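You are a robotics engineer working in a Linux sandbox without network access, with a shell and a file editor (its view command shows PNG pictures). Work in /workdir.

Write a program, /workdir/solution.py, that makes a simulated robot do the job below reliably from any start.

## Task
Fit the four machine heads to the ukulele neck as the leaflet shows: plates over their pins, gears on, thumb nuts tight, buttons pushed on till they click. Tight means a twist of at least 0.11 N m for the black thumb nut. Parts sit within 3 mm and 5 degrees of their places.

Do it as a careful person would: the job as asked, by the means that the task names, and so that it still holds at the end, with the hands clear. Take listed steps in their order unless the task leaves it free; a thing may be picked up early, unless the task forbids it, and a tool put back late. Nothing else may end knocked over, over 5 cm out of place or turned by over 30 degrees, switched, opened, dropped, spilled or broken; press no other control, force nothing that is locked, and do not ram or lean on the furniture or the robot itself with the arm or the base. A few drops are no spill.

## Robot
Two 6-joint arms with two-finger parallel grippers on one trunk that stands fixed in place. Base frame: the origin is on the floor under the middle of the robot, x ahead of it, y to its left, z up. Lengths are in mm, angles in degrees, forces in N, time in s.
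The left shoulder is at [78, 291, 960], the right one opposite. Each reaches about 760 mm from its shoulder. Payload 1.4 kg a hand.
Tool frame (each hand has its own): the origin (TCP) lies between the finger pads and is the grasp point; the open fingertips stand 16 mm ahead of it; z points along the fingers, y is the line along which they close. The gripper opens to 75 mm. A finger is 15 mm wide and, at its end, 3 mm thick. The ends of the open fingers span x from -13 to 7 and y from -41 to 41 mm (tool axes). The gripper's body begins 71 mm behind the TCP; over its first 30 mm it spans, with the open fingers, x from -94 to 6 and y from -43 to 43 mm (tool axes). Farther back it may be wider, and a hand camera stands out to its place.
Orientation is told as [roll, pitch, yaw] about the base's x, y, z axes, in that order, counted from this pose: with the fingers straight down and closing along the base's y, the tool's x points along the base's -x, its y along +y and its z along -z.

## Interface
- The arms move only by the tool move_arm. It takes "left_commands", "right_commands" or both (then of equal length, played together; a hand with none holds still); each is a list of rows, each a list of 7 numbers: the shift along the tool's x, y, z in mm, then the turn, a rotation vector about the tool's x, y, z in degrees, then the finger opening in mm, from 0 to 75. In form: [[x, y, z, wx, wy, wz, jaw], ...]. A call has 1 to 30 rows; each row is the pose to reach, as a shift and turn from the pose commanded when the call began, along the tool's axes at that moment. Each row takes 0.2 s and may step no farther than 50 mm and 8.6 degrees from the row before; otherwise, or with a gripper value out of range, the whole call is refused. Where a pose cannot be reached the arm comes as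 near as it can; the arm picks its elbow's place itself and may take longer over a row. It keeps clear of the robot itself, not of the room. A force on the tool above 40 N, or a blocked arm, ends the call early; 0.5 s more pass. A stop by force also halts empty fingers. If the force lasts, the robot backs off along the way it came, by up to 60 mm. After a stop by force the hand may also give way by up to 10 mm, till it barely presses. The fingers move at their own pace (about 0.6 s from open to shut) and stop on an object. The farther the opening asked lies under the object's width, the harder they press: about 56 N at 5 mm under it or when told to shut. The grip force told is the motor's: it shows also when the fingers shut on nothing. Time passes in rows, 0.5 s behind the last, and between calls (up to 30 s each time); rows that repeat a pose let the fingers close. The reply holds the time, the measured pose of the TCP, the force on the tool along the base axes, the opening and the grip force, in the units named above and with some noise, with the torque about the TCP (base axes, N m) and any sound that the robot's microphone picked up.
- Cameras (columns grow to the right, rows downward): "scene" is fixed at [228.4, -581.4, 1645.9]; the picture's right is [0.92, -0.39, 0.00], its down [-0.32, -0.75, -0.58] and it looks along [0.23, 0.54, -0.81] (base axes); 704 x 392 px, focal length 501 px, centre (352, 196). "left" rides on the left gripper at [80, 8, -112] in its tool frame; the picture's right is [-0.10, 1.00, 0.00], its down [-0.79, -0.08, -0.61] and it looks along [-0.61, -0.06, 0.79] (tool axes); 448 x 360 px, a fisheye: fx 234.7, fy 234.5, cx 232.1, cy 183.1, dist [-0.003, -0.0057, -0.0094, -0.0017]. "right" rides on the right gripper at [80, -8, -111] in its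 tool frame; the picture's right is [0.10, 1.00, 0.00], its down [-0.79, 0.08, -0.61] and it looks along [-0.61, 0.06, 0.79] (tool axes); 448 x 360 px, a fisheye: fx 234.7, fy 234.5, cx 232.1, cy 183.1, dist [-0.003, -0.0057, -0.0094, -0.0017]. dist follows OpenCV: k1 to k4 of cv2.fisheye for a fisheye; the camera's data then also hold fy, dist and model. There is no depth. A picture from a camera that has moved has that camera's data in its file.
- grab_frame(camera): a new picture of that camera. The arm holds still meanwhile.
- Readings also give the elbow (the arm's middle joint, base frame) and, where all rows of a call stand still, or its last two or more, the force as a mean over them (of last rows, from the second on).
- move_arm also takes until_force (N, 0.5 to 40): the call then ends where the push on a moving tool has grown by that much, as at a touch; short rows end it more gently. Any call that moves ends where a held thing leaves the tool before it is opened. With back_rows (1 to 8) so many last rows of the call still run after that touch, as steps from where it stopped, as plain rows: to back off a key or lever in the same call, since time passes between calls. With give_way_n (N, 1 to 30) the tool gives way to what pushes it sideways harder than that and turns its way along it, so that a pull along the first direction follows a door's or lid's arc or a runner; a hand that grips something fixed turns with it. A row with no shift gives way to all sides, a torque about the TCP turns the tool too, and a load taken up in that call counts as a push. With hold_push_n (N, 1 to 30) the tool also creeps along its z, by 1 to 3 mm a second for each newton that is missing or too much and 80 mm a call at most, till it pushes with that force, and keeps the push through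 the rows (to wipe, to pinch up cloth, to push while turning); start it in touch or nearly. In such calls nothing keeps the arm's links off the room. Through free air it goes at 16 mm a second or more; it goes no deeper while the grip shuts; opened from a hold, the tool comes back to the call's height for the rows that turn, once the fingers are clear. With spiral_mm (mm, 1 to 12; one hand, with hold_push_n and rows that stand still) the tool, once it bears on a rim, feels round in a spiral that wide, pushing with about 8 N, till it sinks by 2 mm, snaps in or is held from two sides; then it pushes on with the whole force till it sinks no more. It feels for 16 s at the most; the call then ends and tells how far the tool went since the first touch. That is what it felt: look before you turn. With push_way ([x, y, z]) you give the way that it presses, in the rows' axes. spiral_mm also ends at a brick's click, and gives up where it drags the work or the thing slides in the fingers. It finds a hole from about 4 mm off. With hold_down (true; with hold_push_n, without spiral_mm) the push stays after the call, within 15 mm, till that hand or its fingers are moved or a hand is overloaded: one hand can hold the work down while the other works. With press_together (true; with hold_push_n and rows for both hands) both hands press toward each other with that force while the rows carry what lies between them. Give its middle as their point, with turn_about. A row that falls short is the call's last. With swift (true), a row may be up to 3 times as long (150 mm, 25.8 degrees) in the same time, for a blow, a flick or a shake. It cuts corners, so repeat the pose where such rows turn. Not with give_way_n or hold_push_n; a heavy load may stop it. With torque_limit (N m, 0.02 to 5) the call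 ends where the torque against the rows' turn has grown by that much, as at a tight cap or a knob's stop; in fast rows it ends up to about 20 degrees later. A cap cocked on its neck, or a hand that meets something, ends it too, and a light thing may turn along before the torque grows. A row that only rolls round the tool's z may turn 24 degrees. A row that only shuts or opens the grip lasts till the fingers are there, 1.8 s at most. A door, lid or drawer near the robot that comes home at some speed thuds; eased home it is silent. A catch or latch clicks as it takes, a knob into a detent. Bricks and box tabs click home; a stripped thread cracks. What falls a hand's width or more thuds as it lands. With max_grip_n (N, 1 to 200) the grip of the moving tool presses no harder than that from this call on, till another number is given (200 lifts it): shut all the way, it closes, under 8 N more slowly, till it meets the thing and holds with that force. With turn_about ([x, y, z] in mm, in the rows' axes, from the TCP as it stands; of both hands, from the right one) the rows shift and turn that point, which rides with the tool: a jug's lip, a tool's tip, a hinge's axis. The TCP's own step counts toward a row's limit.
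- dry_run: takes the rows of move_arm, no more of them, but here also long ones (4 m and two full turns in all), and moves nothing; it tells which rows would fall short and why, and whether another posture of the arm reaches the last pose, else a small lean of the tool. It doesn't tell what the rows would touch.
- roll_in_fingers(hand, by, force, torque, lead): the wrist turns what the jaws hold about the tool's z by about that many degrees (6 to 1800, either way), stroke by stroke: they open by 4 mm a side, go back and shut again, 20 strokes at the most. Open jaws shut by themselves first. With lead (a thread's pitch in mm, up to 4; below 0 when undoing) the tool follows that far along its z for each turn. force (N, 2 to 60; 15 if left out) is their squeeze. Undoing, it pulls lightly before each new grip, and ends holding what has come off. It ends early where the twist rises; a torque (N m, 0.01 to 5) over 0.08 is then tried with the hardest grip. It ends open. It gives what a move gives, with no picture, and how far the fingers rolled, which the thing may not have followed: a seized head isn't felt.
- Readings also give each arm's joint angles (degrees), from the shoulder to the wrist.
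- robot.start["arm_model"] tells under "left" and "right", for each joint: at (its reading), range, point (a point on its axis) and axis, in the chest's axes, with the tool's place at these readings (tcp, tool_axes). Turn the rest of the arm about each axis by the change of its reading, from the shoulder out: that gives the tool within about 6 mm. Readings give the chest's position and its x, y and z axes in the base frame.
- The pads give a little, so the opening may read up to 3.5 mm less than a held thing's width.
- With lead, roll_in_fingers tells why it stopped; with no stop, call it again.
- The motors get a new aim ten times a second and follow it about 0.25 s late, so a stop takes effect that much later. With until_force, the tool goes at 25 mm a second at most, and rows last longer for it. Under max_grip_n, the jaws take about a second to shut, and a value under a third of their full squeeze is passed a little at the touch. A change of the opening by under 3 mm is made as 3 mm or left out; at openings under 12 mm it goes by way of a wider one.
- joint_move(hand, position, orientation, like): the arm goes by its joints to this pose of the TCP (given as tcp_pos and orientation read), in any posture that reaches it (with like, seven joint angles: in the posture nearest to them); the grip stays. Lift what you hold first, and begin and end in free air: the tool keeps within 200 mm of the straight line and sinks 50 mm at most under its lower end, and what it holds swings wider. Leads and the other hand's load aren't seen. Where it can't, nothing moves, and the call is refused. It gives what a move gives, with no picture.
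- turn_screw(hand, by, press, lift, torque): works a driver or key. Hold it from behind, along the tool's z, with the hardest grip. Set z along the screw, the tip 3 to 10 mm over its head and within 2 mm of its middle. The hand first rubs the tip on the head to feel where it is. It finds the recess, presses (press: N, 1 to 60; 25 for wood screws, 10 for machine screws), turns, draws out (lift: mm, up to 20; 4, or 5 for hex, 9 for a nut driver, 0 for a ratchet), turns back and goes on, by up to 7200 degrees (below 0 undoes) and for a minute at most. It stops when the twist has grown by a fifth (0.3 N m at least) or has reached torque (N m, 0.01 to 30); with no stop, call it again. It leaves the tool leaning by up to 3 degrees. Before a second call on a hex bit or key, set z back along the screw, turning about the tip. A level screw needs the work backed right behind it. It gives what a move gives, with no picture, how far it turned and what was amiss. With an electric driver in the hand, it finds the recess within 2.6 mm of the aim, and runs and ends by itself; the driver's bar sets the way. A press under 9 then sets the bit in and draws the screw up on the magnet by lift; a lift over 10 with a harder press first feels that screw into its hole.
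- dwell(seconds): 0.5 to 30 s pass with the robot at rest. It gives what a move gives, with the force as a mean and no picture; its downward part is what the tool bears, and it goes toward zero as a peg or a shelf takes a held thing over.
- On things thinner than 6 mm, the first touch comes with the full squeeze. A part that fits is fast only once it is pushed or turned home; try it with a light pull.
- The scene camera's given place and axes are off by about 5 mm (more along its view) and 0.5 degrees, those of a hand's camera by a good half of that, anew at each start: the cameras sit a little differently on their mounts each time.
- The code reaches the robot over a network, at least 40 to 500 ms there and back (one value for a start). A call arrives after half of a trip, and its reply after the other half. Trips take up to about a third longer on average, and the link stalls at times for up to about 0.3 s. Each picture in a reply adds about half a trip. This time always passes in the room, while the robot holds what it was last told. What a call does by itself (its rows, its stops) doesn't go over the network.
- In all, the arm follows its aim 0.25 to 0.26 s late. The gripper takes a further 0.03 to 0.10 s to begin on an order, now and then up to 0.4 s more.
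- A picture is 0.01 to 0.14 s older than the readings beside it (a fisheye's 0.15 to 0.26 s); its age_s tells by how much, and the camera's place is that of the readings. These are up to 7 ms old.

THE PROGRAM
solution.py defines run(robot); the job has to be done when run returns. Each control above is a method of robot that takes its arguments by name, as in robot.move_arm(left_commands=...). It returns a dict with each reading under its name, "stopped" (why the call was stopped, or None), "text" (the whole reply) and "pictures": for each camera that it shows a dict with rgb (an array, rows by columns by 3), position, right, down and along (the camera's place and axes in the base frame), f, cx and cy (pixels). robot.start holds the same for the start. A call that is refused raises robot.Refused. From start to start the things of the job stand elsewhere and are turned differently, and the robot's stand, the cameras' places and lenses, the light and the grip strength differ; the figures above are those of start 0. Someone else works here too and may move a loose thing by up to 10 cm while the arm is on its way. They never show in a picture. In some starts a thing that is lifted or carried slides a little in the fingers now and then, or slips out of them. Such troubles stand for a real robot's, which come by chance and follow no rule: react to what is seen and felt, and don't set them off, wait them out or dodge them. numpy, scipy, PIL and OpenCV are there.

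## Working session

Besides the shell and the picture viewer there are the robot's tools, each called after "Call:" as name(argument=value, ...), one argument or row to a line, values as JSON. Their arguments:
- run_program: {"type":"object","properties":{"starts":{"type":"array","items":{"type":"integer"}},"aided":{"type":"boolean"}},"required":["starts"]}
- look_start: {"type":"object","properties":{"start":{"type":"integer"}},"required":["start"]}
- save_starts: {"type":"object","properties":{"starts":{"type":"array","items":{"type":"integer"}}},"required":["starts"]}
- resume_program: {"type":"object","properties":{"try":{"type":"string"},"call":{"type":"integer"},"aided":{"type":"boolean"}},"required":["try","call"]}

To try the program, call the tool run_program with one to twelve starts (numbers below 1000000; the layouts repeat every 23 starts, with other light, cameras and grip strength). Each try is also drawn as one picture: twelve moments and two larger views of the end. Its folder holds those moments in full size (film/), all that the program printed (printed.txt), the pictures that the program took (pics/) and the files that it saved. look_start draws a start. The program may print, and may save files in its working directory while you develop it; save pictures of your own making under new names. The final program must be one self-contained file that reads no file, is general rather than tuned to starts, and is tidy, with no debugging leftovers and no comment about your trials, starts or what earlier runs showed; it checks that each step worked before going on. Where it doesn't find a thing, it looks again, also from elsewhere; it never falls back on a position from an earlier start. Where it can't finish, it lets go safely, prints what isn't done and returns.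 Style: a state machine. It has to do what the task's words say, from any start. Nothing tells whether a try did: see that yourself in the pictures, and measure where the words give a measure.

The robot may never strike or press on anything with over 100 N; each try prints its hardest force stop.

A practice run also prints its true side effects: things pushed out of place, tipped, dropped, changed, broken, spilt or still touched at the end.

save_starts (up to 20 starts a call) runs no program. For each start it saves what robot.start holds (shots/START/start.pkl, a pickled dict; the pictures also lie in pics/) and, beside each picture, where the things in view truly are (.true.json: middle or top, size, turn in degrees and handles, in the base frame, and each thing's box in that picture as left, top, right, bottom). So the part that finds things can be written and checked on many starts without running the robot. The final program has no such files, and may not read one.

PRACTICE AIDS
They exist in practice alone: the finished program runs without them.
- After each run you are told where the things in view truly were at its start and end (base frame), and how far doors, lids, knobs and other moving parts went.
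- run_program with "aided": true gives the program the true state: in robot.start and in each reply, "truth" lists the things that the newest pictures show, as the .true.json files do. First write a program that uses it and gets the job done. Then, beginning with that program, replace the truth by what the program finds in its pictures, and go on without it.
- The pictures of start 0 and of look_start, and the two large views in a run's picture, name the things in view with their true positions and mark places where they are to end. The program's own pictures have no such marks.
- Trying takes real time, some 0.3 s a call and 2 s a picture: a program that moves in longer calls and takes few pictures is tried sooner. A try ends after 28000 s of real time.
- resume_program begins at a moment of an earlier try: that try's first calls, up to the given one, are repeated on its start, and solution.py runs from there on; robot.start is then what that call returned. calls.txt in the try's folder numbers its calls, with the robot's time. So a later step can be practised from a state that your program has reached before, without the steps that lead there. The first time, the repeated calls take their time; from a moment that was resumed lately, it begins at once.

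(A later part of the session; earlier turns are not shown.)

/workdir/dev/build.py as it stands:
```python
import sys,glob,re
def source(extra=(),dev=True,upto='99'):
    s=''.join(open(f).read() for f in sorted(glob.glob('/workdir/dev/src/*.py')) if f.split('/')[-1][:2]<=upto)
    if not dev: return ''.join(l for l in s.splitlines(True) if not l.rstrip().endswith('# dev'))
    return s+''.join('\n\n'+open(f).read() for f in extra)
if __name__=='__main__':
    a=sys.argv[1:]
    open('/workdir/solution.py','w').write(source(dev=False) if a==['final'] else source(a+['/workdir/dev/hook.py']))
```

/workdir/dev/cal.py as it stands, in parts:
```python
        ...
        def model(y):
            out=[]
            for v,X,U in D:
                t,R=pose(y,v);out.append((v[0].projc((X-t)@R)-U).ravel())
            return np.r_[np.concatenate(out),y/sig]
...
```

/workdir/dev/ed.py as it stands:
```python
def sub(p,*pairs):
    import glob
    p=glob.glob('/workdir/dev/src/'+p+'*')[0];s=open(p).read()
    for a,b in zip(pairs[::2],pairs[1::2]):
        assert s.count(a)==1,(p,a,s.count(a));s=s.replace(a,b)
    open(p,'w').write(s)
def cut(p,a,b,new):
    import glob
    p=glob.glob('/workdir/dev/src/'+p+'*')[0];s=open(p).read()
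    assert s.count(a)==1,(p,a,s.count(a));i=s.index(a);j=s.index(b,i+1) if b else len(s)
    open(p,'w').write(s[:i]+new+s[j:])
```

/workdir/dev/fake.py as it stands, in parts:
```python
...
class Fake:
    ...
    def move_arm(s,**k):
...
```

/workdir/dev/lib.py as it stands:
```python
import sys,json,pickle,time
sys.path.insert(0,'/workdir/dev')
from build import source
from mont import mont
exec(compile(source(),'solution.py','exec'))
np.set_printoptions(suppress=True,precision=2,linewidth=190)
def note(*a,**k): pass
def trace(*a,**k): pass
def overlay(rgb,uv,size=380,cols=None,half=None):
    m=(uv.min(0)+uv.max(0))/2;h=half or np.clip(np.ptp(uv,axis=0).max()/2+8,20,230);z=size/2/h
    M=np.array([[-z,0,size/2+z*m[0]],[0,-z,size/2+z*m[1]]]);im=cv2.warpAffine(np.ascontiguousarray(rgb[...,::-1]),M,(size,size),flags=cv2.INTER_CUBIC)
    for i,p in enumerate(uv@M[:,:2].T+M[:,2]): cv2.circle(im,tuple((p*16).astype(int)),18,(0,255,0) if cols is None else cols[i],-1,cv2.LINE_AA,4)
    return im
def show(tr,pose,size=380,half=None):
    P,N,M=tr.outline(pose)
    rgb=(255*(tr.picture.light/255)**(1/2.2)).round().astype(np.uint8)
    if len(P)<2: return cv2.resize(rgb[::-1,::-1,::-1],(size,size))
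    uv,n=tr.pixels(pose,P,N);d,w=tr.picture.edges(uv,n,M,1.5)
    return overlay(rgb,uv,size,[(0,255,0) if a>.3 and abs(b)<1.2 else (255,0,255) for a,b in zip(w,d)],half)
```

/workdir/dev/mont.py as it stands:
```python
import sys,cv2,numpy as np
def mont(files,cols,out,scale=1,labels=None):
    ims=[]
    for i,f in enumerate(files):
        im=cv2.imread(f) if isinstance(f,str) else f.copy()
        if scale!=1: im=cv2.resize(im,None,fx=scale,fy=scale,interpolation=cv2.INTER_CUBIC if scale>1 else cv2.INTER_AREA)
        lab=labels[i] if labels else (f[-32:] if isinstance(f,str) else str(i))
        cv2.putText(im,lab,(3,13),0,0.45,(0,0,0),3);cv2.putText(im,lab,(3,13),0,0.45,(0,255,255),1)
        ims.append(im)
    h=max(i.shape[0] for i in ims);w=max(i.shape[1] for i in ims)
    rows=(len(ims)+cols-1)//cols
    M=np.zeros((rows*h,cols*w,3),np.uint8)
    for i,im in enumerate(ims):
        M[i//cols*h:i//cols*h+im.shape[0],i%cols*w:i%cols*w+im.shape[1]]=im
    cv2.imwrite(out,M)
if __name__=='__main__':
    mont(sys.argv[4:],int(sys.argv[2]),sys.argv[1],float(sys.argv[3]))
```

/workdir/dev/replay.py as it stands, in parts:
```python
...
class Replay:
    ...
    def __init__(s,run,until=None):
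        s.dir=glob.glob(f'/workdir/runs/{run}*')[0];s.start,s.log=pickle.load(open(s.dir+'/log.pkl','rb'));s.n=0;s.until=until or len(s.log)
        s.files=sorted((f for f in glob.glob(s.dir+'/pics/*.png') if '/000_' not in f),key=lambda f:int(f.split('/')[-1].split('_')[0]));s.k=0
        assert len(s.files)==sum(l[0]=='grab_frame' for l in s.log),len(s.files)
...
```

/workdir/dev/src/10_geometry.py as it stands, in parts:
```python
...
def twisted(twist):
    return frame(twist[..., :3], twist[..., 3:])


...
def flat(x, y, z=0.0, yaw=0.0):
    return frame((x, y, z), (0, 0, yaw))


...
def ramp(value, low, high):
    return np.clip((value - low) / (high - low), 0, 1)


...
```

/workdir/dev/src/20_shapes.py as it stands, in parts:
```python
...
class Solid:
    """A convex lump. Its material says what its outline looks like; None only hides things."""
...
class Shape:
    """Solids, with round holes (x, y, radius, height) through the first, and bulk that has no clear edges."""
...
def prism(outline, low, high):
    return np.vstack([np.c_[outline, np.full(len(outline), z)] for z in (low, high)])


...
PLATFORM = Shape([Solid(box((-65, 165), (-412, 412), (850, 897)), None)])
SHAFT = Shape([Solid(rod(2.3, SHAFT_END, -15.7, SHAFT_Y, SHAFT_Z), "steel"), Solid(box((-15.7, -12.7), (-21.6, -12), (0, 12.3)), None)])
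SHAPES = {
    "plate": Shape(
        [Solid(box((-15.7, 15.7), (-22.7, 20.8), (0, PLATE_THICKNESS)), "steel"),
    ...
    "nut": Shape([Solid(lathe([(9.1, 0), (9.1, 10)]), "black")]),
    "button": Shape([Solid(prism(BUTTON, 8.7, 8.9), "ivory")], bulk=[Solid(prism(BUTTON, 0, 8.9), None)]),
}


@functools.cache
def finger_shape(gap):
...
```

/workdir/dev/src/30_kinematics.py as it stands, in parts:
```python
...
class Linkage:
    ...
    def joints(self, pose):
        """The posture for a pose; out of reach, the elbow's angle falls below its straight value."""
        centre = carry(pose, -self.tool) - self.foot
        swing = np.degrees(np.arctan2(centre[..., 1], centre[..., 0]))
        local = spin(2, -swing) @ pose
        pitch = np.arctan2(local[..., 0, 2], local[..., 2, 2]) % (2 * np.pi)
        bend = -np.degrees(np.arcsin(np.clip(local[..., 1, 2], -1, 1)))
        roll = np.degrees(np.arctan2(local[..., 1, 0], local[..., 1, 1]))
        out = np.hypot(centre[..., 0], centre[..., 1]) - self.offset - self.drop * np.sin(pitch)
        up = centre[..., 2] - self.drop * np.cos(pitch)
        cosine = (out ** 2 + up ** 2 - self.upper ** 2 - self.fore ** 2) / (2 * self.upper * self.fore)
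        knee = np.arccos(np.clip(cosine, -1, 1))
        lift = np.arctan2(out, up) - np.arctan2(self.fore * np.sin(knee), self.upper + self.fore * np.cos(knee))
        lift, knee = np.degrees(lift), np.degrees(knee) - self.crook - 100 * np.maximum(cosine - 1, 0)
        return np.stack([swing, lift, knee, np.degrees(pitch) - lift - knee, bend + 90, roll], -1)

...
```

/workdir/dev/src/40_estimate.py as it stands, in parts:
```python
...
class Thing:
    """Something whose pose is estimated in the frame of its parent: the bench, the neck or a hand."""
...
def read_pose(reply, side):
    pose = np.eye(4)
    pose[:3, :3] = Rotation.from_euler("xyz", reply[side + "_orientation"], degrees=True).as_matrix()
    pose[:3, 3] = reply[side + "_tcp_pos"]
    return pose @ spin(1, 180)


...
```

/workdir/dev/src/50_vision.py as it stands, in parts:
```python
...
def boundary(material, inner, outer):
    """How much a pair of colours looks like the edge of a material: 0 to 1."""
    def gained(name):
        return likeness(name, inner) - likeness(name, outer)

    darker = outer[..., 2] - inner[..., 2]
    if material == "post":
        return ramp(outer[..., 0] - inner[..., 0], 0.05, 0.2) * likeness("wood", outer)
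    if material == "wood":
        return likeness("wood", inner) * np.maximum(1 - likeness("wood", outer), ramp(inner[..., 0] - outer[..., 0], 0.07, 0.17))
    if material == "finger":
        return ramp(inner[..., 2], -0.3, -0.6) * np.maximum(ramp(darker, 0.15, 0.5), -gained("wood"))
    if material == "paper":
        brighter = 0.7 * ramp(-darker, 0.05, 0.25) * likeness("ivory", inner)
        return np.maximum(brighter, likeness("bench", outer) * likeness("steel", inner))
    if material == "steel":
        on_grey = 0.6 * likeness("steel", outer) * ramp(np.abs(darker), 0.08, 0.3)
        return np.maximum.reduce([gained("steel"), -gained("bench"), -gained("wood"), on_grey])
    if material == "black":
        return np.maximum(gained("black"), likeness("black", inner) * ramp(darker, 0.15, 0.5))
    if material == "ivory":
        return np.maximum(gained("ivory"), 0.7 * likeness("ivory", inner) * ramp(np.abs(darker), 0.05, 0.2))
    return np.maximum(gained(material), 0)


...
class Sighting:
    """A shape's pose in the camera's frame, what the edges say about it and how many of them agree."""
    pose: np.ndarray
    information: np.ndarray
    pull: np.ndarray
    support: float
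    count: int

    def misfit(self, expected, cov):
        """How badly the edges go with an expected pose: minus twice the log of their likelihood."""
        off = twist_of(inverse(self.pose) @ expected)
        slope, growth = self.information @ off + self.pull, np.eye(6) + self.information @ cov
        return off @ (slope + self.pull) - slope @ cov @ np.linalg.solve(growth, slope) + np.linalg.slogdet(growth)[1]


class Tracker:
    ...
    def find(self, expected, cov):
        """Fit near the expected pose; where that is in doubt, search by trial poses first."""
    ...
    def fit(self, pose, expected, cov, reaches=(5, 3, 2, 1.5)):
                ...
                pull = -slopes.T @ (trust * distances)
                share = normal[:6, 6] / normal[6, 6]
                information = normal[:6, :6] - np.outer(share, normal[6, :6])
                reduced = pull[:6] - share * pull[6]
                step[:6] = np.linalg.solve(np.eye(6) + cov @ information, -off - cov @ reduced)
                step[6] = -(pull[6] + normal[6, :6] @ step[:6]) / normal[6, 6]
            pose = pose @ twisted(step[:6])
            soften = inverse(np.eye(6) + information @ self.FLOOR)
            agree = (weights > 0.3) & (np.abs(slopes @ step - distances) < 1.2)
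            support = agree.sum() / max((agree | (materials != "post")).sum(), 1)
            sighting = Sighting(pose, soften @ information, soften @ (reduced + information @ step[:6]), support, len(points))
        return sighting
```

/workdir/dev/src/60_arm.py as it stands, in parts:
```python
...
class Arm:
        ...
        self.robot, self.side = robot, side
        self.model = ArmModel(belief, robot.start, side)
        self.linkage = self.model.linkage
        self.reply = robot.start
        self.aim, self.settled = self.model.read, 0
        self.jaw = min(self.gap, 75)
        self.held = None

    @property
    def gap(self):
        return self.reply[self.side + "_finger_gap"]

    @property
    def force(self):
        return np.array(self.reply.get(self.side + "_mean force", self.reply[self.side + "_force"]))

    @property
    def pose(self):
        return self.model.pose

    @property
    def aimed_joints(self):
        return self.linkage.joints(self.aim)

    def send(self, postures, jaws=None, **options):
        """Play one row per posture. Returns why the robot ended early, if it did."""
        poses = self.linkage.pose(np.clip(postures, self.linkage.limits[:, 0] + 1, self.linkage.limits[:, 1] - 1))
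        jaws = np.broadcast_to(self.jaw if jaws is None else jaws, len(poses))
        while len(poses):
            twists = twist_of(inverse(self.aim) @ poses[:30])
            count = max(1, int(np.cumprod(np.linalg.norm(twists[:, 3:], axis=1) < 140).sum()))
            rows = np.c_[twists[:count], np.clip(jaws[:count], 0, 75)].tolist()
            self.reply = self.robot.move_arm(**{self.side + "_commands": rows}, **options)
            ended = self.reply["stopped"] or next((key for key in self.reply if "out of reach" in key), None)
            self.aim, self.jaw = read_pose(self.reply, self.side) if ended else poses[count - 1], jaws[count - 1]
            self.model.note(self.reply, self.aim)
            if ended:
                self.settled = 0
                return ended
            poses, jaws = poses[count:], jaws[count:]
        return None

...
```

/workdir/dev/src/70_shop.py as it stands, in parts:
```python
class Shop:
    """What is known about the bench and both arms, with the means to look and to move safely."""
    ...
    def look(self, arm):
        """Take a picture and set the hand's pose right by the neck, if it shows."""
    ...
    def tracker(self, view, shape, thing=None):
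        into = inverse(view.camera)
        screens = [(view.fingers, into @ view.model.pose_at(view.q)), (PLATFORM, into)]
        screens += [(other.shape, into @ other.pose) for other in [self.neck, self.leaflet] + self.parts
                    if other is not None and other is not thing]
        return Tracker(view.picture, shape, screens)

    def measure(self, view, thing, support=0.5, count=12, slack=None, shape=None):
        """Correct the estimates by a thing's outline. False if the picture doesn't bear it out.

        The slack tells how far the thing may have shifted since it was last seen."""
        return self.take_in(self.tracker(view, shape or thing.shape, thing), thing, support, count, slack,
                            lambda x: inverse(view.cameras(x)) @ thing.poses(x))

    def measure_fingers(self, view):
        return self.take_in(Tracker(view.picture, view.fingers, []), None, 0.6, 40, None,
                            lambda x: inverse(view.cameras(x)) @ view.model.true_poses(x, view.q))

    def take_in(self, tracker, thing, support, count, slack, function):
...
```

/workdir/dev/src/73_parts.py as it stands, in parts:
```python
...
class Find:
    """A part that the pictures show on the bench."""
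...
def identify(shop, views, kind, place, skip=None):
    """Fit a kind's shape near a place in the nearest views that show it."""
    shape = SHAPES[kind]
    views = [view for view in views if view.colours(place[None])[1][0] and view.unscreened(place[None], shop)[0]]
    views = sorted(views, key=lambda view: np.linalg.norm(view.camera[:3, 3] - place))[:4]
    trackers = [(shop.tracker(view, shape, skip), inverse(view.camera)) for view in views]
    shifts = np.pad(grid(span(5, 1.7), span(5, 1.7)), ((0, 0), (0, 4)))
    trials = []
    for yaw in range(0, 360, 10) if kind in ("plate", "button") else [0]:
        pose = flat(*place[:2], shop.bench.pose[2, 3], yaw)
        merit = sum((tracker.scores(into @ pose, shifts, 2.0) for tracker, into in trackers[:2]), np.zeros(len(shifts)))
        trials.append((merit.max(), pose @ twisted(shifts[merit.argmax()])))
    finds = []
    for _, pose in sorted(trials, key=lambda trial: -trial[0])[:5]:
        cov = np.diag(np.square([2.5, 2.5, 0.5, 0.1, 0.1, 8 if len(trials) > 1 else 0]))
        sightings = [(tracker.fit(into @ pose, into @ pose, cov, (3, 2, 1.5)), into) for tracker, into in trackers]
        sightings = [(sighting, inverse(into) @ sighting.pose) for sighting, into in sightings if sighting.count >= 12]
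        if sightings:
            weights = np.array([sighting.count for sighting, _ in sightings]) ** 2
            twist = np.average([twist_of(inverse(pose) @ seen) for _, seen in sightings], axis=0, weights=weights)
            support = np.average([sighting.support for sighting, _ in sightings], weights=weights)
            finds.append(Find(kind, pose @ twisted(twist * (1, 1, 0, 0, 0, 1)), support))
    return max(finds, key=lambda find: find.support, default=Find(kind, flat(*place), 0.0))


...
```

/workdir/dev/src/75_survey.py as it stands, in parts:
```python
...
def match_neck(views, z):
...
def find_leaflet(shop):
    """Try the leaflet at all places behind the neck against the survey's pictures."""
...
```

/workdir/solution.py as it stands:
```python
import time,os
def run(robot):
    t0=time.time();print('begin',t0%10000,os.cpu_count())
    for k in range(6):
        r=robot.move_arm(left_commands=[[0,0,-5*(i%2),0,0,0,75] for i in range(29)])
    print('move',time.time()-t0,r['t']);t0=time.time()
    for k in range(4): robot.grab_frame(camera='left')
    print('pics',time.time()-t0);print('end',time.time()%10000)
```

Call:
run_program(
  starts=[0,3,5,7,10,14],
)

```text
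start 0: the program ran to its end; ended at 43 s after 10 calls; force stops 0; side effects: none; picture: runs/020_start0/film.png
truly, at the start (base frame, mm): machine head middle [460.0, -7.0, 746.0], turned -80.0 degrees; brass gear middle [596.0, -118.0, 744.0], turned 20.0 degrees; machine head middle [416.0, -94.0, 746.0], turned -85.0 degrees; brass gear middle [430.0, 139.0, 744.0], turned 40.0 degrees; machine head middle [391.0, -170.0, 746.0], turned -99.0 degrees; brass gear middle [319.0, 33.0, 744.0], turned -169.0 degrees; machine head middle [460.0, -239.0, 746.0], turned -95.0 degrees; brass gear middle [682.0, 237.0, 744.0], turned 16.0 degrees; tuning button middle [480.0, 186.0, 744.0], turned -77.0 degrees; black thumb nut middle [612.0, 193.0, 745.0], turned -126.0 degrees; tuning button middle [373.0, 116.0, 744.0], turned -91.0 degrees; black thumb nut middle [574.0, 133.0, 745.0], turned -55.0 degrees; tuning button middle [473.0, 68.0, 744.0], turned -105.0 degrees; black thumb nut middle [515.0, 114.0, 745.0], turned -21.0 degrees; tuning button middle [377.0, 37.0, 744.0], turned -64.0 degrees; lamp jewel middle [402.0, 280.0, 751.0], turned -90.0 degrees
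truly, at the end (base frame, mm): machine head middle [460.0, -7.0, 746.0], turned -80.0 degrees; brass gear middle [596.0, -118.0, 744.0], turned 20.0 degrees; machine head middle [416.0, -94.0, 746.0], turned -85.0 degrees; brass gear middle [430.0, 139.0, 744.0], turned 40.0 degrees; machine head middle [391.0, -170.0, 746.0], turned -99.0 degrees; brass gear middle [319.0, 33.0, 744.0], turned -169.0 degrees; machine head middle [460.0, -239.0, 746.0], turned -95.0 degrees; brass gear middle [682.0, 237.0, 744.0], turned 16.0 degrees; tuning button middle [480.0, 186.0, 744.0], turned -77.0 degrees; black thumb nut middle [612.0, 193.0, 745.0], turned -126.0 degrees; tuning button middle [373.0, 116.0, 744.0], turned -91.0 degrees; black thumb nut middle [574.0, 133.0, 745.0], turned -55.0 degrees; tuning button middle [473.0, 68.0, 744.0], turned -105.0 degrees; black thumb nut middle [515.0, 114.0, 745.0], turned -21.0 degrees; tuning button middle [377.0, 37.0, 744.0], turned -64.0 degrees; lamp jewel middle [402.0, 280.0, 751.0], turned -90.0 degrees
begin 1301.4389474391937 2
move 18.714827299118042 40.3
pics 3.626237392425537
end 1323.780066728592

start 3: the program ran to its end; ended at 41 s after 10 calls; force stops 0; side effects: none; picture: runs/020_start3/film.png
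truly, at the start (base frame, mm): machine head middle [406.0, -42.0, 746.0], turned -55.0 degrees; brass gear middle [400.0, 129.0, 744.0], turned 0.0 degrees; machine head middle [376.0, -141.0, 746.0], turned -90.0 degrees; brass gear middle [558.0, 210.0, 744.0], turned -89.0 degrees; machine head middle [384.0, -223.0, 746.0], turned -87.0 degrees; brass gear middle [390.0, 210.0, 744.0], turned -102.0 degrees; machine head middle [422.0, -307.0, 746.0], turned -124.0 degrees; brass gear middle [624.0, 241.0, 744.0], turned 13.0 degrees; black thumb nut middle [329.0, 214.0, 745.0], turned 167.0 degrees; tuning button middle [300.0, 161.0, 744.0], turned -77.0 degrees; black thumb nut middle [507.0, 192.0, 745.0], turned 100.0 degrees; tuning button middle [286.0, 101.0, 744.0], turned -103.0 degrees; black thumb nut middle [386.0, 39.0, 745.0], turned -121.0 degrees; tuning button middle [277.0, 16.0, 744.0], turned -83.0 degrees; black thumb nut middle [453.0, -133.0, 745.0], turned -9.0 degrees; tuning button middle [281.0, -68.0, 744.0], turned -82.0 degrees
truly, at the end (base frame, mm): machine head middle [406.0, -42.0, 746.0], turned -55.0 degrees; brass gear middle [400.0, 129.0, 744.0], turned 0.0 degrees; machine head middle [376.0, -141.0, 746.0], turned -90.0 degrees; brass gear middle [558.0, 210.0, 744.0], turned -89.0 degrees; machine head middle [384.0, -223.0, 746.0], turned -87.0 degrees; brass gear middle [390.0, 210.0, 744.0], turned -102.0 degrees; machine head middle [422.0, -307.0, 746.0], turned -124.0 degrees; brass gear middle [624.0, 241.0, 744.0], turned 13.0 degrees; black thumb nut middle [329.0, 214.0, 745.0], turned 167.0 degrees; tuning button middle [300.0, 161.0, 744.0], turned -77.0 degrees; black thumb nut middle [507.0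, 192.0, 745.0], turned 100.0 degrees; tuning button middle [286.0, 101.0, 744.0], turned -103.0 degrees; black thumb nut middle [386.0, 39.0, 745.0], turned -121.0 degrees; tuning button middle [277.0, 16.0, 744.0], turned -83.0 degrees; black thumb nut middle [453.0, -133.0, 745.0], turned -9.0 degrees; tuning button middle [281.0, -68.0, 744.0], turned -82.0 degrees
begin 1280.7985372543335 2
move 17.49114990234375 39.2
pics 3.6799159049987793
end 1301.9696578979492

start 5: the program ran to its end; ended at 44 s after 10 calls; force stops 0; side effects: none; picture: runs/020_start5/film.png
truly, at the start (base frame, mm): machine head middle [402.0, -129.0, 746.0], turned -80.0 degrees; brass gear middle [442.0, 82.0, 744.0], turned 167.0 degrees; machine head middle [412.0, -198.0, 746.0], turned -98.0 degrees; brass gear middle [542.0, 181.0, 744.0], turned 44.0 degrees; machine head middle [470.0, -276.0, 746.0], turned -74.0 degrees; brass gear middle [323.0, -77.0, 744.0], turned -177.0 degrees; machine head middle [362.0, -348.0, 746.0], turned -106.0 degrees; brass gear middle [345.0, -219.0, 744.0], turned 4.0 degrees; black thumb nut middle [558.0, 242.0, 745.0], turned -59.0 degrees; tuning button middle [411.0, 130.0, 744.0], turned -89.0 degrees; black thumb nut middle [469.0, 130.0, 745.0], turned 45.0 degrees; tuning button middle [443.0, 16.0, 744.0], turned -102.0 degrees; tuning button middle [342.0, 9.0, 744.0], turned -117.0 degrees; black thumb nut middle [608.0, 138.0, 745.0], turned 107.0 degrees; tuning button middle [407.0, -53.0, 744.0], turned -89.0 degrees; fuse cap middle [402.0, 288.0, 749.0], turned -90.0 degrees
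truly, at the end (base frame, mm): machine head middle [402.0, -129.0, 746.0], turned -80.0 degrees; brass gear middle [442.0, 82.0, 744.0], turned 167.0 degrees; machine head middle [412.0, -198.0, 746.0], turned -98.0 degrees; brass gear middle [542.0, 181.0, 744.0], turned 44.0 degrees; machine head middle [470.0, -276.0, 746.0], turned -74.0 degrees; brass gear middle [323.0, -77.0, 744.0], turned -177.0 degrees; machine head middle [362.0, -348.0, 746.0], turned -106.0 degrees; brass gear middle [345.0, -219.0, 744.0], turned 4.0 degrees; black thumb nut middle [558.0, 242.0, 745.0], turned -59.0 degrees; tuning button middle [411.0, 130.0, 744.0], turned -89.0 degrees; black thumb nut middle [469.0, 130.0, 745.0], turned 45.0 degrees; tuning button middle [443.0, 16.0, 744.0], turned -102.0 degrees; tuning button middle [342.0, 9.0, 744.0], turned -117.0 degrees; black thumb nut middle [608.0, 138.0, 745.0], turned 107.0 degrees; tuning button middle [407.0, -53.0, 744.0], turned -89.0 degrees; fuse cap middle [402.0, 288.0, 749.0], turned -90.0 degrees
begin 1303.5540676116943 2
move 17.030688762664795 40.5
pics 3.4985601902008057
end 1324.0833847522736

start 7: the program ran to its end; ended at 40 s after 10 calls; force stops 0; side effects: none; picture: runs/020_start7/film.png
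truly, at the start (base frame, mm): machine head middle [407.0, -15.0, 746.0], turned -102.0 degrees; brass gear middle [416.0, 140.0, 744.0], turned 178.0 degrees; machine head middle [422.0, -114.0, 746.0], turned -68.0 degrees; brass gear middle [350.0, 223.0, 744.0], turned 5.0 degrees; machine head middle [340.0, -208.0, 746.0], turned -71.0 degrees; brass gear middle [294.0, -139.0, 744.0], turned 179.0 degrees; machine head middle [422.0, -204.0, 746.0], turned -70.0 degrees; brass gear middle [499.0, 211.0, 744.0], turned 116.0 degrees; black thumb nut middle [294.0, -71.0, 745.0], turned 105.0 degrees; tuning button middle [351.0, 166.0, 744.0], turned -85.0 degrees; black thumb nut middle [283.0, 132.0, 745.0], turned 178.0 degrees; tuning button middle [436.0, 51.0, 744.0], turned -116.0 degrees; black thumb nut middle [414.0, 195.0, 745.0], turned -43.0 degrees; tuning button middle [362.0, 96.0, 744.0], turned -82.0 degrees; black thumb nut middle [390.0, 42.0, 745.0], turned 57.0 degrees; tuning button middle [302.0, -26.0, 744.0], turned -63.0 degrees
truly, at the end (base frame, mm): machine head middle [407.0, -15.0, 746.0], turned -102.0 degrees; brass gear middle [416.0, 140.0, 744.0], turned 178.0 degrees; machine head middle [422.0, -114.0, 746.0], turned -68.0 degrees; brass gear middle [350.0, 223.0, 744.0], turned 5.0 degrees; machine head middle [340.0, -208.0, 746.0], turned -71.0 degrees; brass gear middle [294.0, -139.0, 744.0], turned 179.0 degrees; machine head middle [422.0, -204.0, 746.0], turned -70.0 degrees; brass gear middle [499.0, 211.0, 744.0], turned 116.0 degrees; black thumb nut middle [294.0, -71.0, 745.0], turned 105.0 degrees; tuning button middle [351.0, 166.0, 744.0], turned -85.0 degrees; black thumb nut middle [283.0,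 132.0, 745.0], turned 178.0 degrees; tuning button middle [436.0, 51.0, 744.0], turned -116.0 degrees; black thumb nut middle [414.0, 195.0, 745.0], turned -43.0 degrees; tuning button middle [362.0, 96.0, 744.0], turned -82.0 degrees; black thumb nut middle [390.0, 42.0, 745.0], turned 57.0 degrees; tuning button middle [302.0, -26.0, 744.0], turned -63.0 degrees
begin 1279.9984664916992 2
move 17.98897433280945 38.8
pics 2.990262508392334
end 1300.9777636528015

start 10: the program ran to its end; ended at 39 s after 10 calls; force stops 0; side effects: none; picture: runs/020_start10/film.png
truly, at the start (base frame, mm): machine head middle [381.0, -74.0, 746.0], turned -85.0 degrees; brass gear middle [378.0, 227.0, 744.0], turned 140.0 degrees; machine head middle [419.0, -157.0, 746.0], turned -93.0 degrees; brass gear middle [278.0, 124.0, 744.0], turned 178.0 degrees; machine head middle [337.0, -181.0, 746.0], turned -77.0 degrees; brass gear middle [403.0, -9.0, 744.0], turned 122.0 degrees; machine head middle [386.0, -350.0, 746.0], turned -133.0 degrees; brass gear middle [410.0, 99.0, 744.0], turned 14.0 degrees; black thumb nut middle [455.0, -86.0, 745.0], turned -65.0 degrees; tuning button middle [453.0, 195.0, 744.0], turned -109.0 degrees; black thumb nut middle [579.0, 199.0, 745.0], turned -13.0 degrees; tuning button middle [341.0, 144.0, 744.0], turned -112.0 degrees; black thumb nut middle [304.0, 209.0, 745.0], turned 130.0 degrees; tuning button middle [317.0, -68.0, 744.0], turned -66.0 degrees; black thumb nut middle [399.0, 154.0, 745.0], turned -34.0 degrees; tuning button middle [318.0, 7.0, 744.0], turned -59.0 degrees
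truly, at the end (base frame, mm): machine head middle [381.0, -74.0, 746.0], turned -85.0 degrees; brass gear middle [378.0, 227.0, 744.0], turned 140.0 degrees; machine head middle [419.0, -157.0, 746.0], turned -93.0 degrees; brass gear middle [278.0, 124.0, 744.0], turned 178.0 degrees; machine head middle [337.0, -181.0, 746.0], turned -77.0 degrees; brass gear middle [403.0, -9.0, 744.0], turned 122.0 degrees; machine head middle [386.0, -350.0, 746.0], turned -133.0 degrees; brass gear middle [410.0, 99.0, 744.0], turned 14.0 degrees; black thumb nut middle [455.0, -86.0, 745.0], turned -65.0 degrees; tuning button middle [453.0, 195.0, 744.0], turned -109.0 degrees; black thumb nut middle [579.0, 199.0, 745.0], turned -13.0 degrees; tuning button middle [341.0, 144.0, 744.0], turned -112.0 degrees; black thumb nut middle [304.0, 209.0, 745.0], turned 130.0 degrees; tuning button middle [317.0, -68.0, 744.0], turned -66.0 degrees; black thumb nut middle [399.0, 154.0, 745.0], turned -34.0 degrees; tuning button middle [318.0, 7.0, 744.0], turned -59.0 degrees
begin 1276.7071385383606 2
move 17.18098258972168 38.4
pics 3.226733446121216
end 1297.1149191856384

start 14: the program ran to its end; ended at 42 s after 10 calls; force stops 0; side effects: none; picture: runs/020_start14/film.png
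truly, at the start (base frame, mm): machine head middle [300.0, -339.0, 746.0], turned -124.0 degrees; brass gear middle [397.0, -275.0, 744.0], turned -161.0 degrees; machine head middle [218.0, -360.0, 746.0], turned -155.0 degrees; brass gear middle [521.0, -134.0, 744.0], turned -135.0 degrees; machine head middle [175.0, -438.0, 746.0], turned -135.0 degrees; brass gear middle [348.0, -117.0, 744.0], turned -73.0 degrees; machine head middle [111.0, -538.0, 746.0], turned -154.0 degrees; brass gear middle [196.0, -294.0, 744.0], turned -133.0 degrees; black thumb nut middle [567.0, -211.0, 745.0], turned 21.0 degrees; tuning button middle [421.0, -123.0, 744.0], turned -145.0 degrees; black thumb nut middle [450.0, -74.0, 745.0], turned 66.0 degrees; tuning button middle [420.0, -201.0, 744.0], turned -157.0 degrees; black thumb nut middle [498.0, -216.0, 745.0], turned 177.0 degrees; tuning button middle [365.0, -228.0, 744.0], turned -124.0 degrees; black thumb nut middle [472.0, 16.0, 745.0], turned -28.0 degrees; tuning button middle [277.0, -258.0, 744.0], turned -115.0 degrees
truly, at the end (base frame, mm): machine head middle [300.0, -339.0, 746.0], turned -124.0 degrees; brass gear middle [397.0, -275.0, 744.0], turned -161.0 degrees; machine head middle [218.0, -360.0, 746.0], turned -155.0 degrees; brass gear middle [521.0, -134.0, 744.0], turned -135.0 degrees; machine head middle [175.0, -438.0, 746.0], turned -135.0 degrees; brass gear middle [348.0, -117.0, 744.0], turned -73.0 degrees; machine head middle [111.0, -538.0, 746.0], turned -154.0 degrees; brass gear middle [196.0, -294.0, 744.0], turned -133.0 degrees; black thumb nut middle [567.0, -211.0, 745.0], turned 21.0 degrees; tuning button middle [421.0, -123.0, 744.0], turned -145.0 degrees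; black thumb nut middle [450.0, -74.0, 745.0], turned 66.0 degrees; tuning button middle [420.0, -201.0, 744.0], turned -157.0 degrees; black thumb nut middle [498.0, -216.0, 745.0], turned 177.0 degrees; tuning button middle [365.0, -228.0, 744.0], turned -124.0 degrees; black thumb nut middle [472.0, 16.0, 745.0], turned -28.0 degrees; tuning button middle [277.0, -258.0, 744.0], turned -115.0 degrees
begin 1280.4083976745605 2
move 16.710760354995728 39.7
pics 3.777294397354126
end 1300.896502494812
```

```bash
cd /workdir; cat dev/fake.py dev/t3.py dev/t1.py; ls runs
```

```text
from lib import *
class Fake:
    "perfect kinematics, start pictures only: for catching slips of the pen"
    class Refused(Exception): pass
    def __init__(s,n):
        s.start=pickle.load(open(f'shots/{n}/start.pkl','rb'));s.pose={d:read_pose(s.start,d) for d in SIDES};s.r=dict(s.start);s.n=0
    def move_arm(s,**k):
        s.n+=1;r=dict(s.r)
        for d in SIDES:
            rows=k.get(d+'_commands')
            if rows:
                a=np.array([[0]*7]+rows);df=np.diff(a,axis=0)
                assert len(rows)<=30 and np.linalg.norm(df[:,:3],axis=1).max()<50 and np.linalg.norm(df[:,3:6],axis=1).max()<8.6,df
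                T=s.pose[d]=s.pose[d]@twisted(a[-1,:6]);r[d+'_tcp_pos']=T[:3,3];r[d+'_orientation']=Rotation.from_matrix((T@spin(1,180))[:3,:3]).as_euler('xyz',degrees=True);r[d+'_finger_gap']=a[-1,6]
        s.r=r;return r
    def grab_frame(s,camera): return {'pictures':{camera:s.start['pictures'][camera]}}
import sys;sys.path.insert(0,'dev')
from base import *
from scipy.optimize import least_squares
np.set_printoptions(suppress=True,precision=2,linewidth=170)
start,log=pickle.load(open(f'runs/007_start3/log.pkl','rb'))
k=Kin(start,'right')
c0=Cam(log[0]['pic'])
# true pose of the first view
T=[t for t in json.load(open(f'shots/3/pics/000_right.true.json'))['things'] if 'box' in t and t['name']!='machine head']
X=np.array([t['centre'] for t in T]);uv=np.array([[(t['box'][0]+t['box'][2])/2,(t['box'][1]+t['box'][3])/2] for t in T])
r=least_squares(lambda x:(c0.projc((X-c0.t-x[3:])@(rot(x[:3])@c0.R))-uv).ravel(),np.zeros(6));x0=r.x;print(x0)
def pose(c,p,y): return p+y[3:]+rot(y[:3])@(c.t-p),rot(y[:3])@c.R
p0=np.array(log[0]['last']['right_tcp_pos'])
y0=np.r_[x0[:3],c0.t+x0[3:]-p0-rot(x0[:3])@(c0.t-p0)]
G=np.stack(np.meshgrid(np.arange(-14,15.),np.arange(-14,15.),[0]),-1)[:,:,0]*1.5
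def patch(c,t,R,P):
    uv=c.projc((P+G-t)@R).astype(np.float32)
    return cv2.remap(cv2.cvtColor(c.rgb,cv2.COLOR_RGB2GRAY).astype(np.float32),uv[...,0],uv[...,1],cv2.INTER_LINEAR)
t,R=pose(c0,p0,y0);ref=[patch(c0,t,R,P) for P in X]
y=y0
for l in log:
    c=Cam(l['pic']);p=np.array(l['last']['right_tcp_pos']);q=np.array(l['last']['right_joint angles'])[IDX]
    y=y0.copy()
    for it in range(3):
        t,R=pose(c,p,y);XX=[];U=[]
        for P,rf in zip(X,ref):
            W=np.eye(2,3,dtype=np.float32)
            try: cc,W=cv2.findTransformECC(rf,patch(c,t,R,P),W,cv2.MOTION_TRANSLATION,(3,50,1e-4),None,5 if it==0 else 1)
            except: continue
            if cc>.85: XX.append(P);U.append(c.projc((P+np.r_[W[:,2]*1.5,0]-t)@R))
        if len(XX)<4:break
        XX=np.array(XX);U=np.array(U)
        def f(y):
            t,R=pose(c,p,y);return (c.projc((XX-t)@R)-U).ravel()
        r=least_squares(f,y,loss='soft_l1',f_scale=.3);y=r.x
    print(l['tag'],q,y-y0,len(XX),np.median(abs(r.fun)).round(2))
print(y0)
from replay import *
def truth(s):
    th={}
    for c in ['scene','left','right']:
        for t in json.load(open(f'shots/{s%23}/pics/000_{c}.true.json'))['things']: th[(t['name'].split()[-1].replace('head','plate'),tuple(t['centre']))]=t
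    return th
if __name__=='__main__':
  for run in sys.argv[1:]:
    r,T=replay(run,lambda r:survey(Shop(r)));shop=r.shop;t=time.time()
    F=detect(shop,shop.survey,SHAPES,shop.neck.pose[:3,3],480);TT=truth(int(r.dir.split('start')[-1]));print(run,'time',time.time()-t,'bench',shop.bench.pose[2,3])
    for f in F:
        k=min(TT,key=lambda k:np.linalg.norm(f.middle[:2]-k[1][:2]));d=f.middle[:2]-k[1][:2]
        ok=np.linalg.norm(d)<15 and k[0]==f.kind
        print('  ',f.kind,round(f.support,2),*((d,round(wrap(yaw_of(f.pose)-TT[k]['yaw']-90)) if f.kind in('plate','button') else '') if ok else ('FALSE',f.middle[:2].round())),end=';')
    print()
002_start1
003_start0
005_start0
006_start10
006_start3
007_start3
008_start19
009_start16
010_start16
010_start3
011_start3
012_start14
012_start16
012_start7
013_start16
013_start5
014_start16
015_start16
016_start16
017_start3
018_start16
019_start16
020_start0
020_start10
020_start14
020_start3
020_start5
020_start7
```

```bash
cd /workdir; python3 - <<'E'
import json,glob,collections
names=collections.defaultdict(list)
for s in range(23):
    th={}
    for c in ['scene','left','right']:
        for t in json.load(open(f'shots/{s}/pics/000_{c}.true.json'))['things']: th[(t['name'],tuple(t['centre']))]=t
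    for (n,c),t in th.items(): names[n].append((s,c,t.get('size')))
for n,v in names.items(): print(n,len(v),v[0][2],[(a[0],)+tuple(int(x) for x in a[1][:2]) for a in v] if len(v)<24 and 'leaf' not in n else '')
E
python3 dev/t1.py 013_start5 017 2>&1 | tail; ls runs/013_start5/pics | head -50
```

```text
machine head 92 [44.0, 13.0, 56.0] 
brass gear 90 [24.0, 23.0, 8.0] 
tuning button 92 [27.0, 9.0, 27.0] 
black thumb nut 87 [18.0, 18.0, 10.0] 
lamp jewel 6 [21.0, 21.0, 22.0] [(0, 402, 280), (8, 302, 230), (12, 352, 230), (13, 302, 280), (16, 302, 230), (21, 402, 230)]
fuse cap 1 [18.0, 18.0, 18.0] [(5, 402, 288)]
replay: call 28: grab_frame but was move_arm 28
013_start5 time 14.642594337463379 bench 738.0072588313552
   gear 1.0 [-10.93  -1.92] ;   gear 1.0 [-9.09 -2.13] ;   nut 1.0 [-10.4   -1.45] ;   nut 1.0 FALSE [603. -63.];   button 1.0 [-11.23  -2.63] -5;   button 1.0 [-12.32  -2.32] -104;   button 1.0 [-10.92  -2.47] 0;   button 1.0 [-11.78  -2.58] -127;   nut 0.96 FALSE [392. 287.];   nut 0.92 [-10.24  -1.95] ;   nut 0.88 [-12.34  -2.45] ;   gear 0.88 [-10.51  -2.12] ;   plate 0.85 [-10.82  -3.31] 1;   plate 0.8 [-11.06  -1.26] 0;   plate 0.77 [-11.74  -0.71] 2;   gear 0.77 [-10.1  -2.7] ;   plate 0.75 [-10.4   -0.74] 0;   nut 0.73 FALSE [494. 393.];   button 0.64 FALSE [ 121. -201.];   button 0.63 FALSE [495. 231.];   button 0.61 FALSE [442. 230.];   button 0.59 FALSE [443. 289.];   button 0.55 FALSE [497. 285.];   nut 0.31 FALSE [574.  22.];   plate 0.3 FALSE [167. 160.];
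replay: call 2: grab_frame but was move_arm 2
Traceback (most recent call last):
  File "/workdir/dev/t1.py", line 10, in <module>
    F=detect(shop,shop.survey,SHAPES,shop.neck.pose[:3,3],480);TT=truth(int(r.dir.split('start')[-1]));print(run,'time',time.time()-t,'bench',shop.bench.pose[2,3])
                                     ^^^^^^^^^^^^^^
AttributeError: 'NoneType' object has no attribute 'pose'
000_left.json
000_left.png
000_right.json
000_right.png
000_scene.json
000_scene.png
002_left.json
002_left.png
005_right.json
005_right.png
008_left.json
008_left.png
011_right.json
011_right.png
015_right.json
015_right.png
018_right.json
018_right.png
021_right.json
021_right.png
025_left.json
025_left.png
028_left.json
028_left.png
031_left.json
031_left.png
034_left.json
034_left.png
037_left.json
037_left.png
041_left.json
041_left.png
044_left.json
044_left.png
047_left.json
047_left.png
050_left.json
050_left.png
053_left.json
053_left.png
057_right.json
057_right.png
059_right.json
059_right.png
064_right.json
064_right.png
068_right.json
068_right.png
071_right.json
071_right.png
```

```bash
cd /workdir; python3 - <<'E'
import sys;sys.path.insert(0,'dev')
from ed import *
# shapes
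sub('20','''SHAFT = Shape([Solid(rod(2.3, SHAFT_END, -15.7, SHAFT_Y, SHAFT_Z), "steel"), Solid(box((-15.7, -12.7), (-21.6, -12), (0, 12.3)), None)])
''','''SHAFT = Shape([Solid(rod(2.3, SHAFT_END, -15.7, SHAFT_Y, SHAFT_Z), "steel"),
               Solid(box((-15.7, -12.7), (-21.6, -12), (0, 12.3)), None)])
''','''bulk=[Solid(prism(BUTTON, 0, 8.9), None)]),
}
''','''bulk=[Solid(prism(BUTTON, 0, 8.9), None)]),
}
# A button's flanks mirror the bench, so they show only once it is lifted.
LIFTED_SHAPES = {**SHAPES, "button": Shape([Solid(prism(BUTTON, 0, 8.9), "gloss")])}
''')
sub('50','''    if material == "ivory":
        return np.maximum(''','''    if material == "gloss":
        return ramp(np.linalg.norm((inner - outer) * (2, 2, 1), axis=-1), 0.05, 0.25) * ramp(inner[..., 0], 0.16, 0.08)
    if material == "ivory":
        return np.maximum(''',
'''    support: float
    count: int
''','''    support: float
    count: int
    snugness: float = 0.0
''',
'''            agree = (weights > 0.3) & (np.abs(slopes @ step - distances) < 1.2)
            support = agree.sum() / max((agree | (materials != "post")).sum(), 1)
            sighting = Sighting(pose, soften @ information, soften @ (reduced + information @ step[:6]), support, len(points))
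''','''            misses = np.where(weights > 0.3, np.abs(slopes @ step - distances), 9)
            support = (misses < 1.2).sum() / max(((misses < 1.2) | (materials != "post")).sum(), 1)
            sighting = Sighting(pose, soften @ information, soften @ (reduced + information @ step[:6]),
                                support, len(points), np.exp(-(misses / 0.6) ** 2).mean())
''')
sub('70','''        return self.take_in(self.tracker(view, shape or thing.shape, thing), thing, support, count, slack,
''','''        shape = shape or (thing.shape if thing.parent is self.bench else LIFTED_SHAPES[thing.kind])
        return self.take_in(self.tracker(view, shape, thing), thing, support, count, slack,
''')
sub('73','''    support: float

''','''    support: float
    snugness: float = 0.0

''','''            support = np.average([sighting.support for sighting, _ in sightings], weights=weights)
            finds.append(Find(kind, pose @ twisted(twist * (1, 1, 0, 0, 0, 1)), support))
    return max(finds, key=lambda find: find.support, default''','''            marks = np.average([(sighting.support, sighting.snugness) for sighting, _ in sightings], axis=0, weights=weights)
            finds.append(Find(kind, pose @ twisted(twist * (1, 1, 0, 0, 0, 1)), *marks))
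    return max(finds, key=lambda find: find.snugness, default''')
sub('60','''            count = max(1, int(np.cumprod(np.linalg.norm(twists[:, 3:], axis=1) < 140).sum()))
''','''            steps = np.linalg.norm(np.diff(twists[:, 3:], axis=0, prepend=0), axis=1)
            allowed = (np.linalg.norm(twists[:, 3:], axis=1) < 175) & (steps < 8.5 * (1 + 2 * options.get("swift", 0)))
            count = max(1, int(np.cumprod(allowed).sum()))
''','''            self.reply = self.robot.move_arm(**{self.side + "_commands": rows}, **options)
''','''            try:
                self.reply = self.robot.move_arm(**{self.side + "_commands": rows}, **options)
            except self.robot.Refused as refusal:
                return str(refusal)
''','''    @property
    def pose(self):
        return self.model.pose
''','''    @property
    def torque(self):
        return np.array(self.reply[self.side + "_wrist_torque"])

    @property
    def pose(self):
        return self.model.pose
''')
E
cat > dev/t5.py <<'E'
from passive import *
ims=[]
for run,side,calls in (('019','left',(403,405,410)),('019','right',(474,476,480,487))):
    pass
E
cat > dev/passive.py <<'E'
"rebuild the shop from any log, whatever the program decided"
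from lib import *
import lib,glob
def passive(run,until=None,each=None,nsurvey=None):
    d=glob.glob(f'/workdir/runs/{run}*')[0];start,log=pickle.load(open(d+'/log.pkl','rb'))
    files=iter(sorted((f for f in glob.glob(d+'/pics/*.png') if '/000_' not in f),key=lambda f:int(f.split('/')[-1].split('_')[0])))
    class R:
        def grab_frame(s,camera): return s.next
    r=R();r.start=start;shop=Shop(r);shop.views={};first=[]
    for n,(name,k,rep) in enumerate(log[:until],1):
        if 'refused' in rep: continue
        if name=='move_arm':
            for arm in shop.arms:
                rows=k.get(arm.side+'_commands')
                if rows:
                    ended=rep['stopped'] or any('out of reach' in key for key in rep)
                    arm.reply=rep;arm.aim=read_pose(rep,arm.side) if ended else arm.aim@twisted(np.array(rows[-1][:6]));arm.jaw=rows[-1][6]
                    arm.model.note(rep,arm.aim)
        elif name=='grab_frame':
            arm=shop.arms[SIDES.index(k['camera'])]
            r.next={'pictures':{arm.side:dict(rep['pictures'][arm.side],rgb=cv2.imread(next(files))[...,::-1].copy())}}
            v=shop.views[n]=shop.look(arm);v.arm=arm
            if shop.neck is None:
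                shop.measure_fingers(v);first.append(v)
                if len(first)>=4 and len(first)%2==0:
                    merit,x,y,z,yaw=max(match_neck(first,z) for z in arm.linkage.foot[2]-np.arange(120,241,30))
                    if merit>.4:
                        shop.bench=Thing(shop.belief,"bench",None,None,flat(0,0,z-NECK_HEIGHT),[0,0,25,0,0,0])
                        shop.neck=Thing(shop.belief,"neck",NECK,shop.bench,flat(x,y,NECK_HEIGHT,yaw),[25,25,.2,.05,.05,5])
            if each: each(shop,n,v)
    return shop
def surveyed(run):
    d=glob.glob(f'/workdir/runs/{run}*')[0]
    n=int(next(l for l in open(d+'/notes.txt') if 'PLAN' in l or 'SURVEYED' in l).split()[0][1:])
    shop=passive(run,n);shop.survey=list(shop.views.values());find_leaflet(shop);return shop
E
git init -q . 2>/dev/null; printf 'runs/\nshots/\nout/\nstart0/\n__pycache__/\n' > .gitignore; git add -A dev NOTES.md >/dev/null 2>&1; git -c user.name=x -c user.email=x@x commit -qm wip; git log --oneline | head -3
```

```text
bash: git: command not found
bash: git: command not found
```

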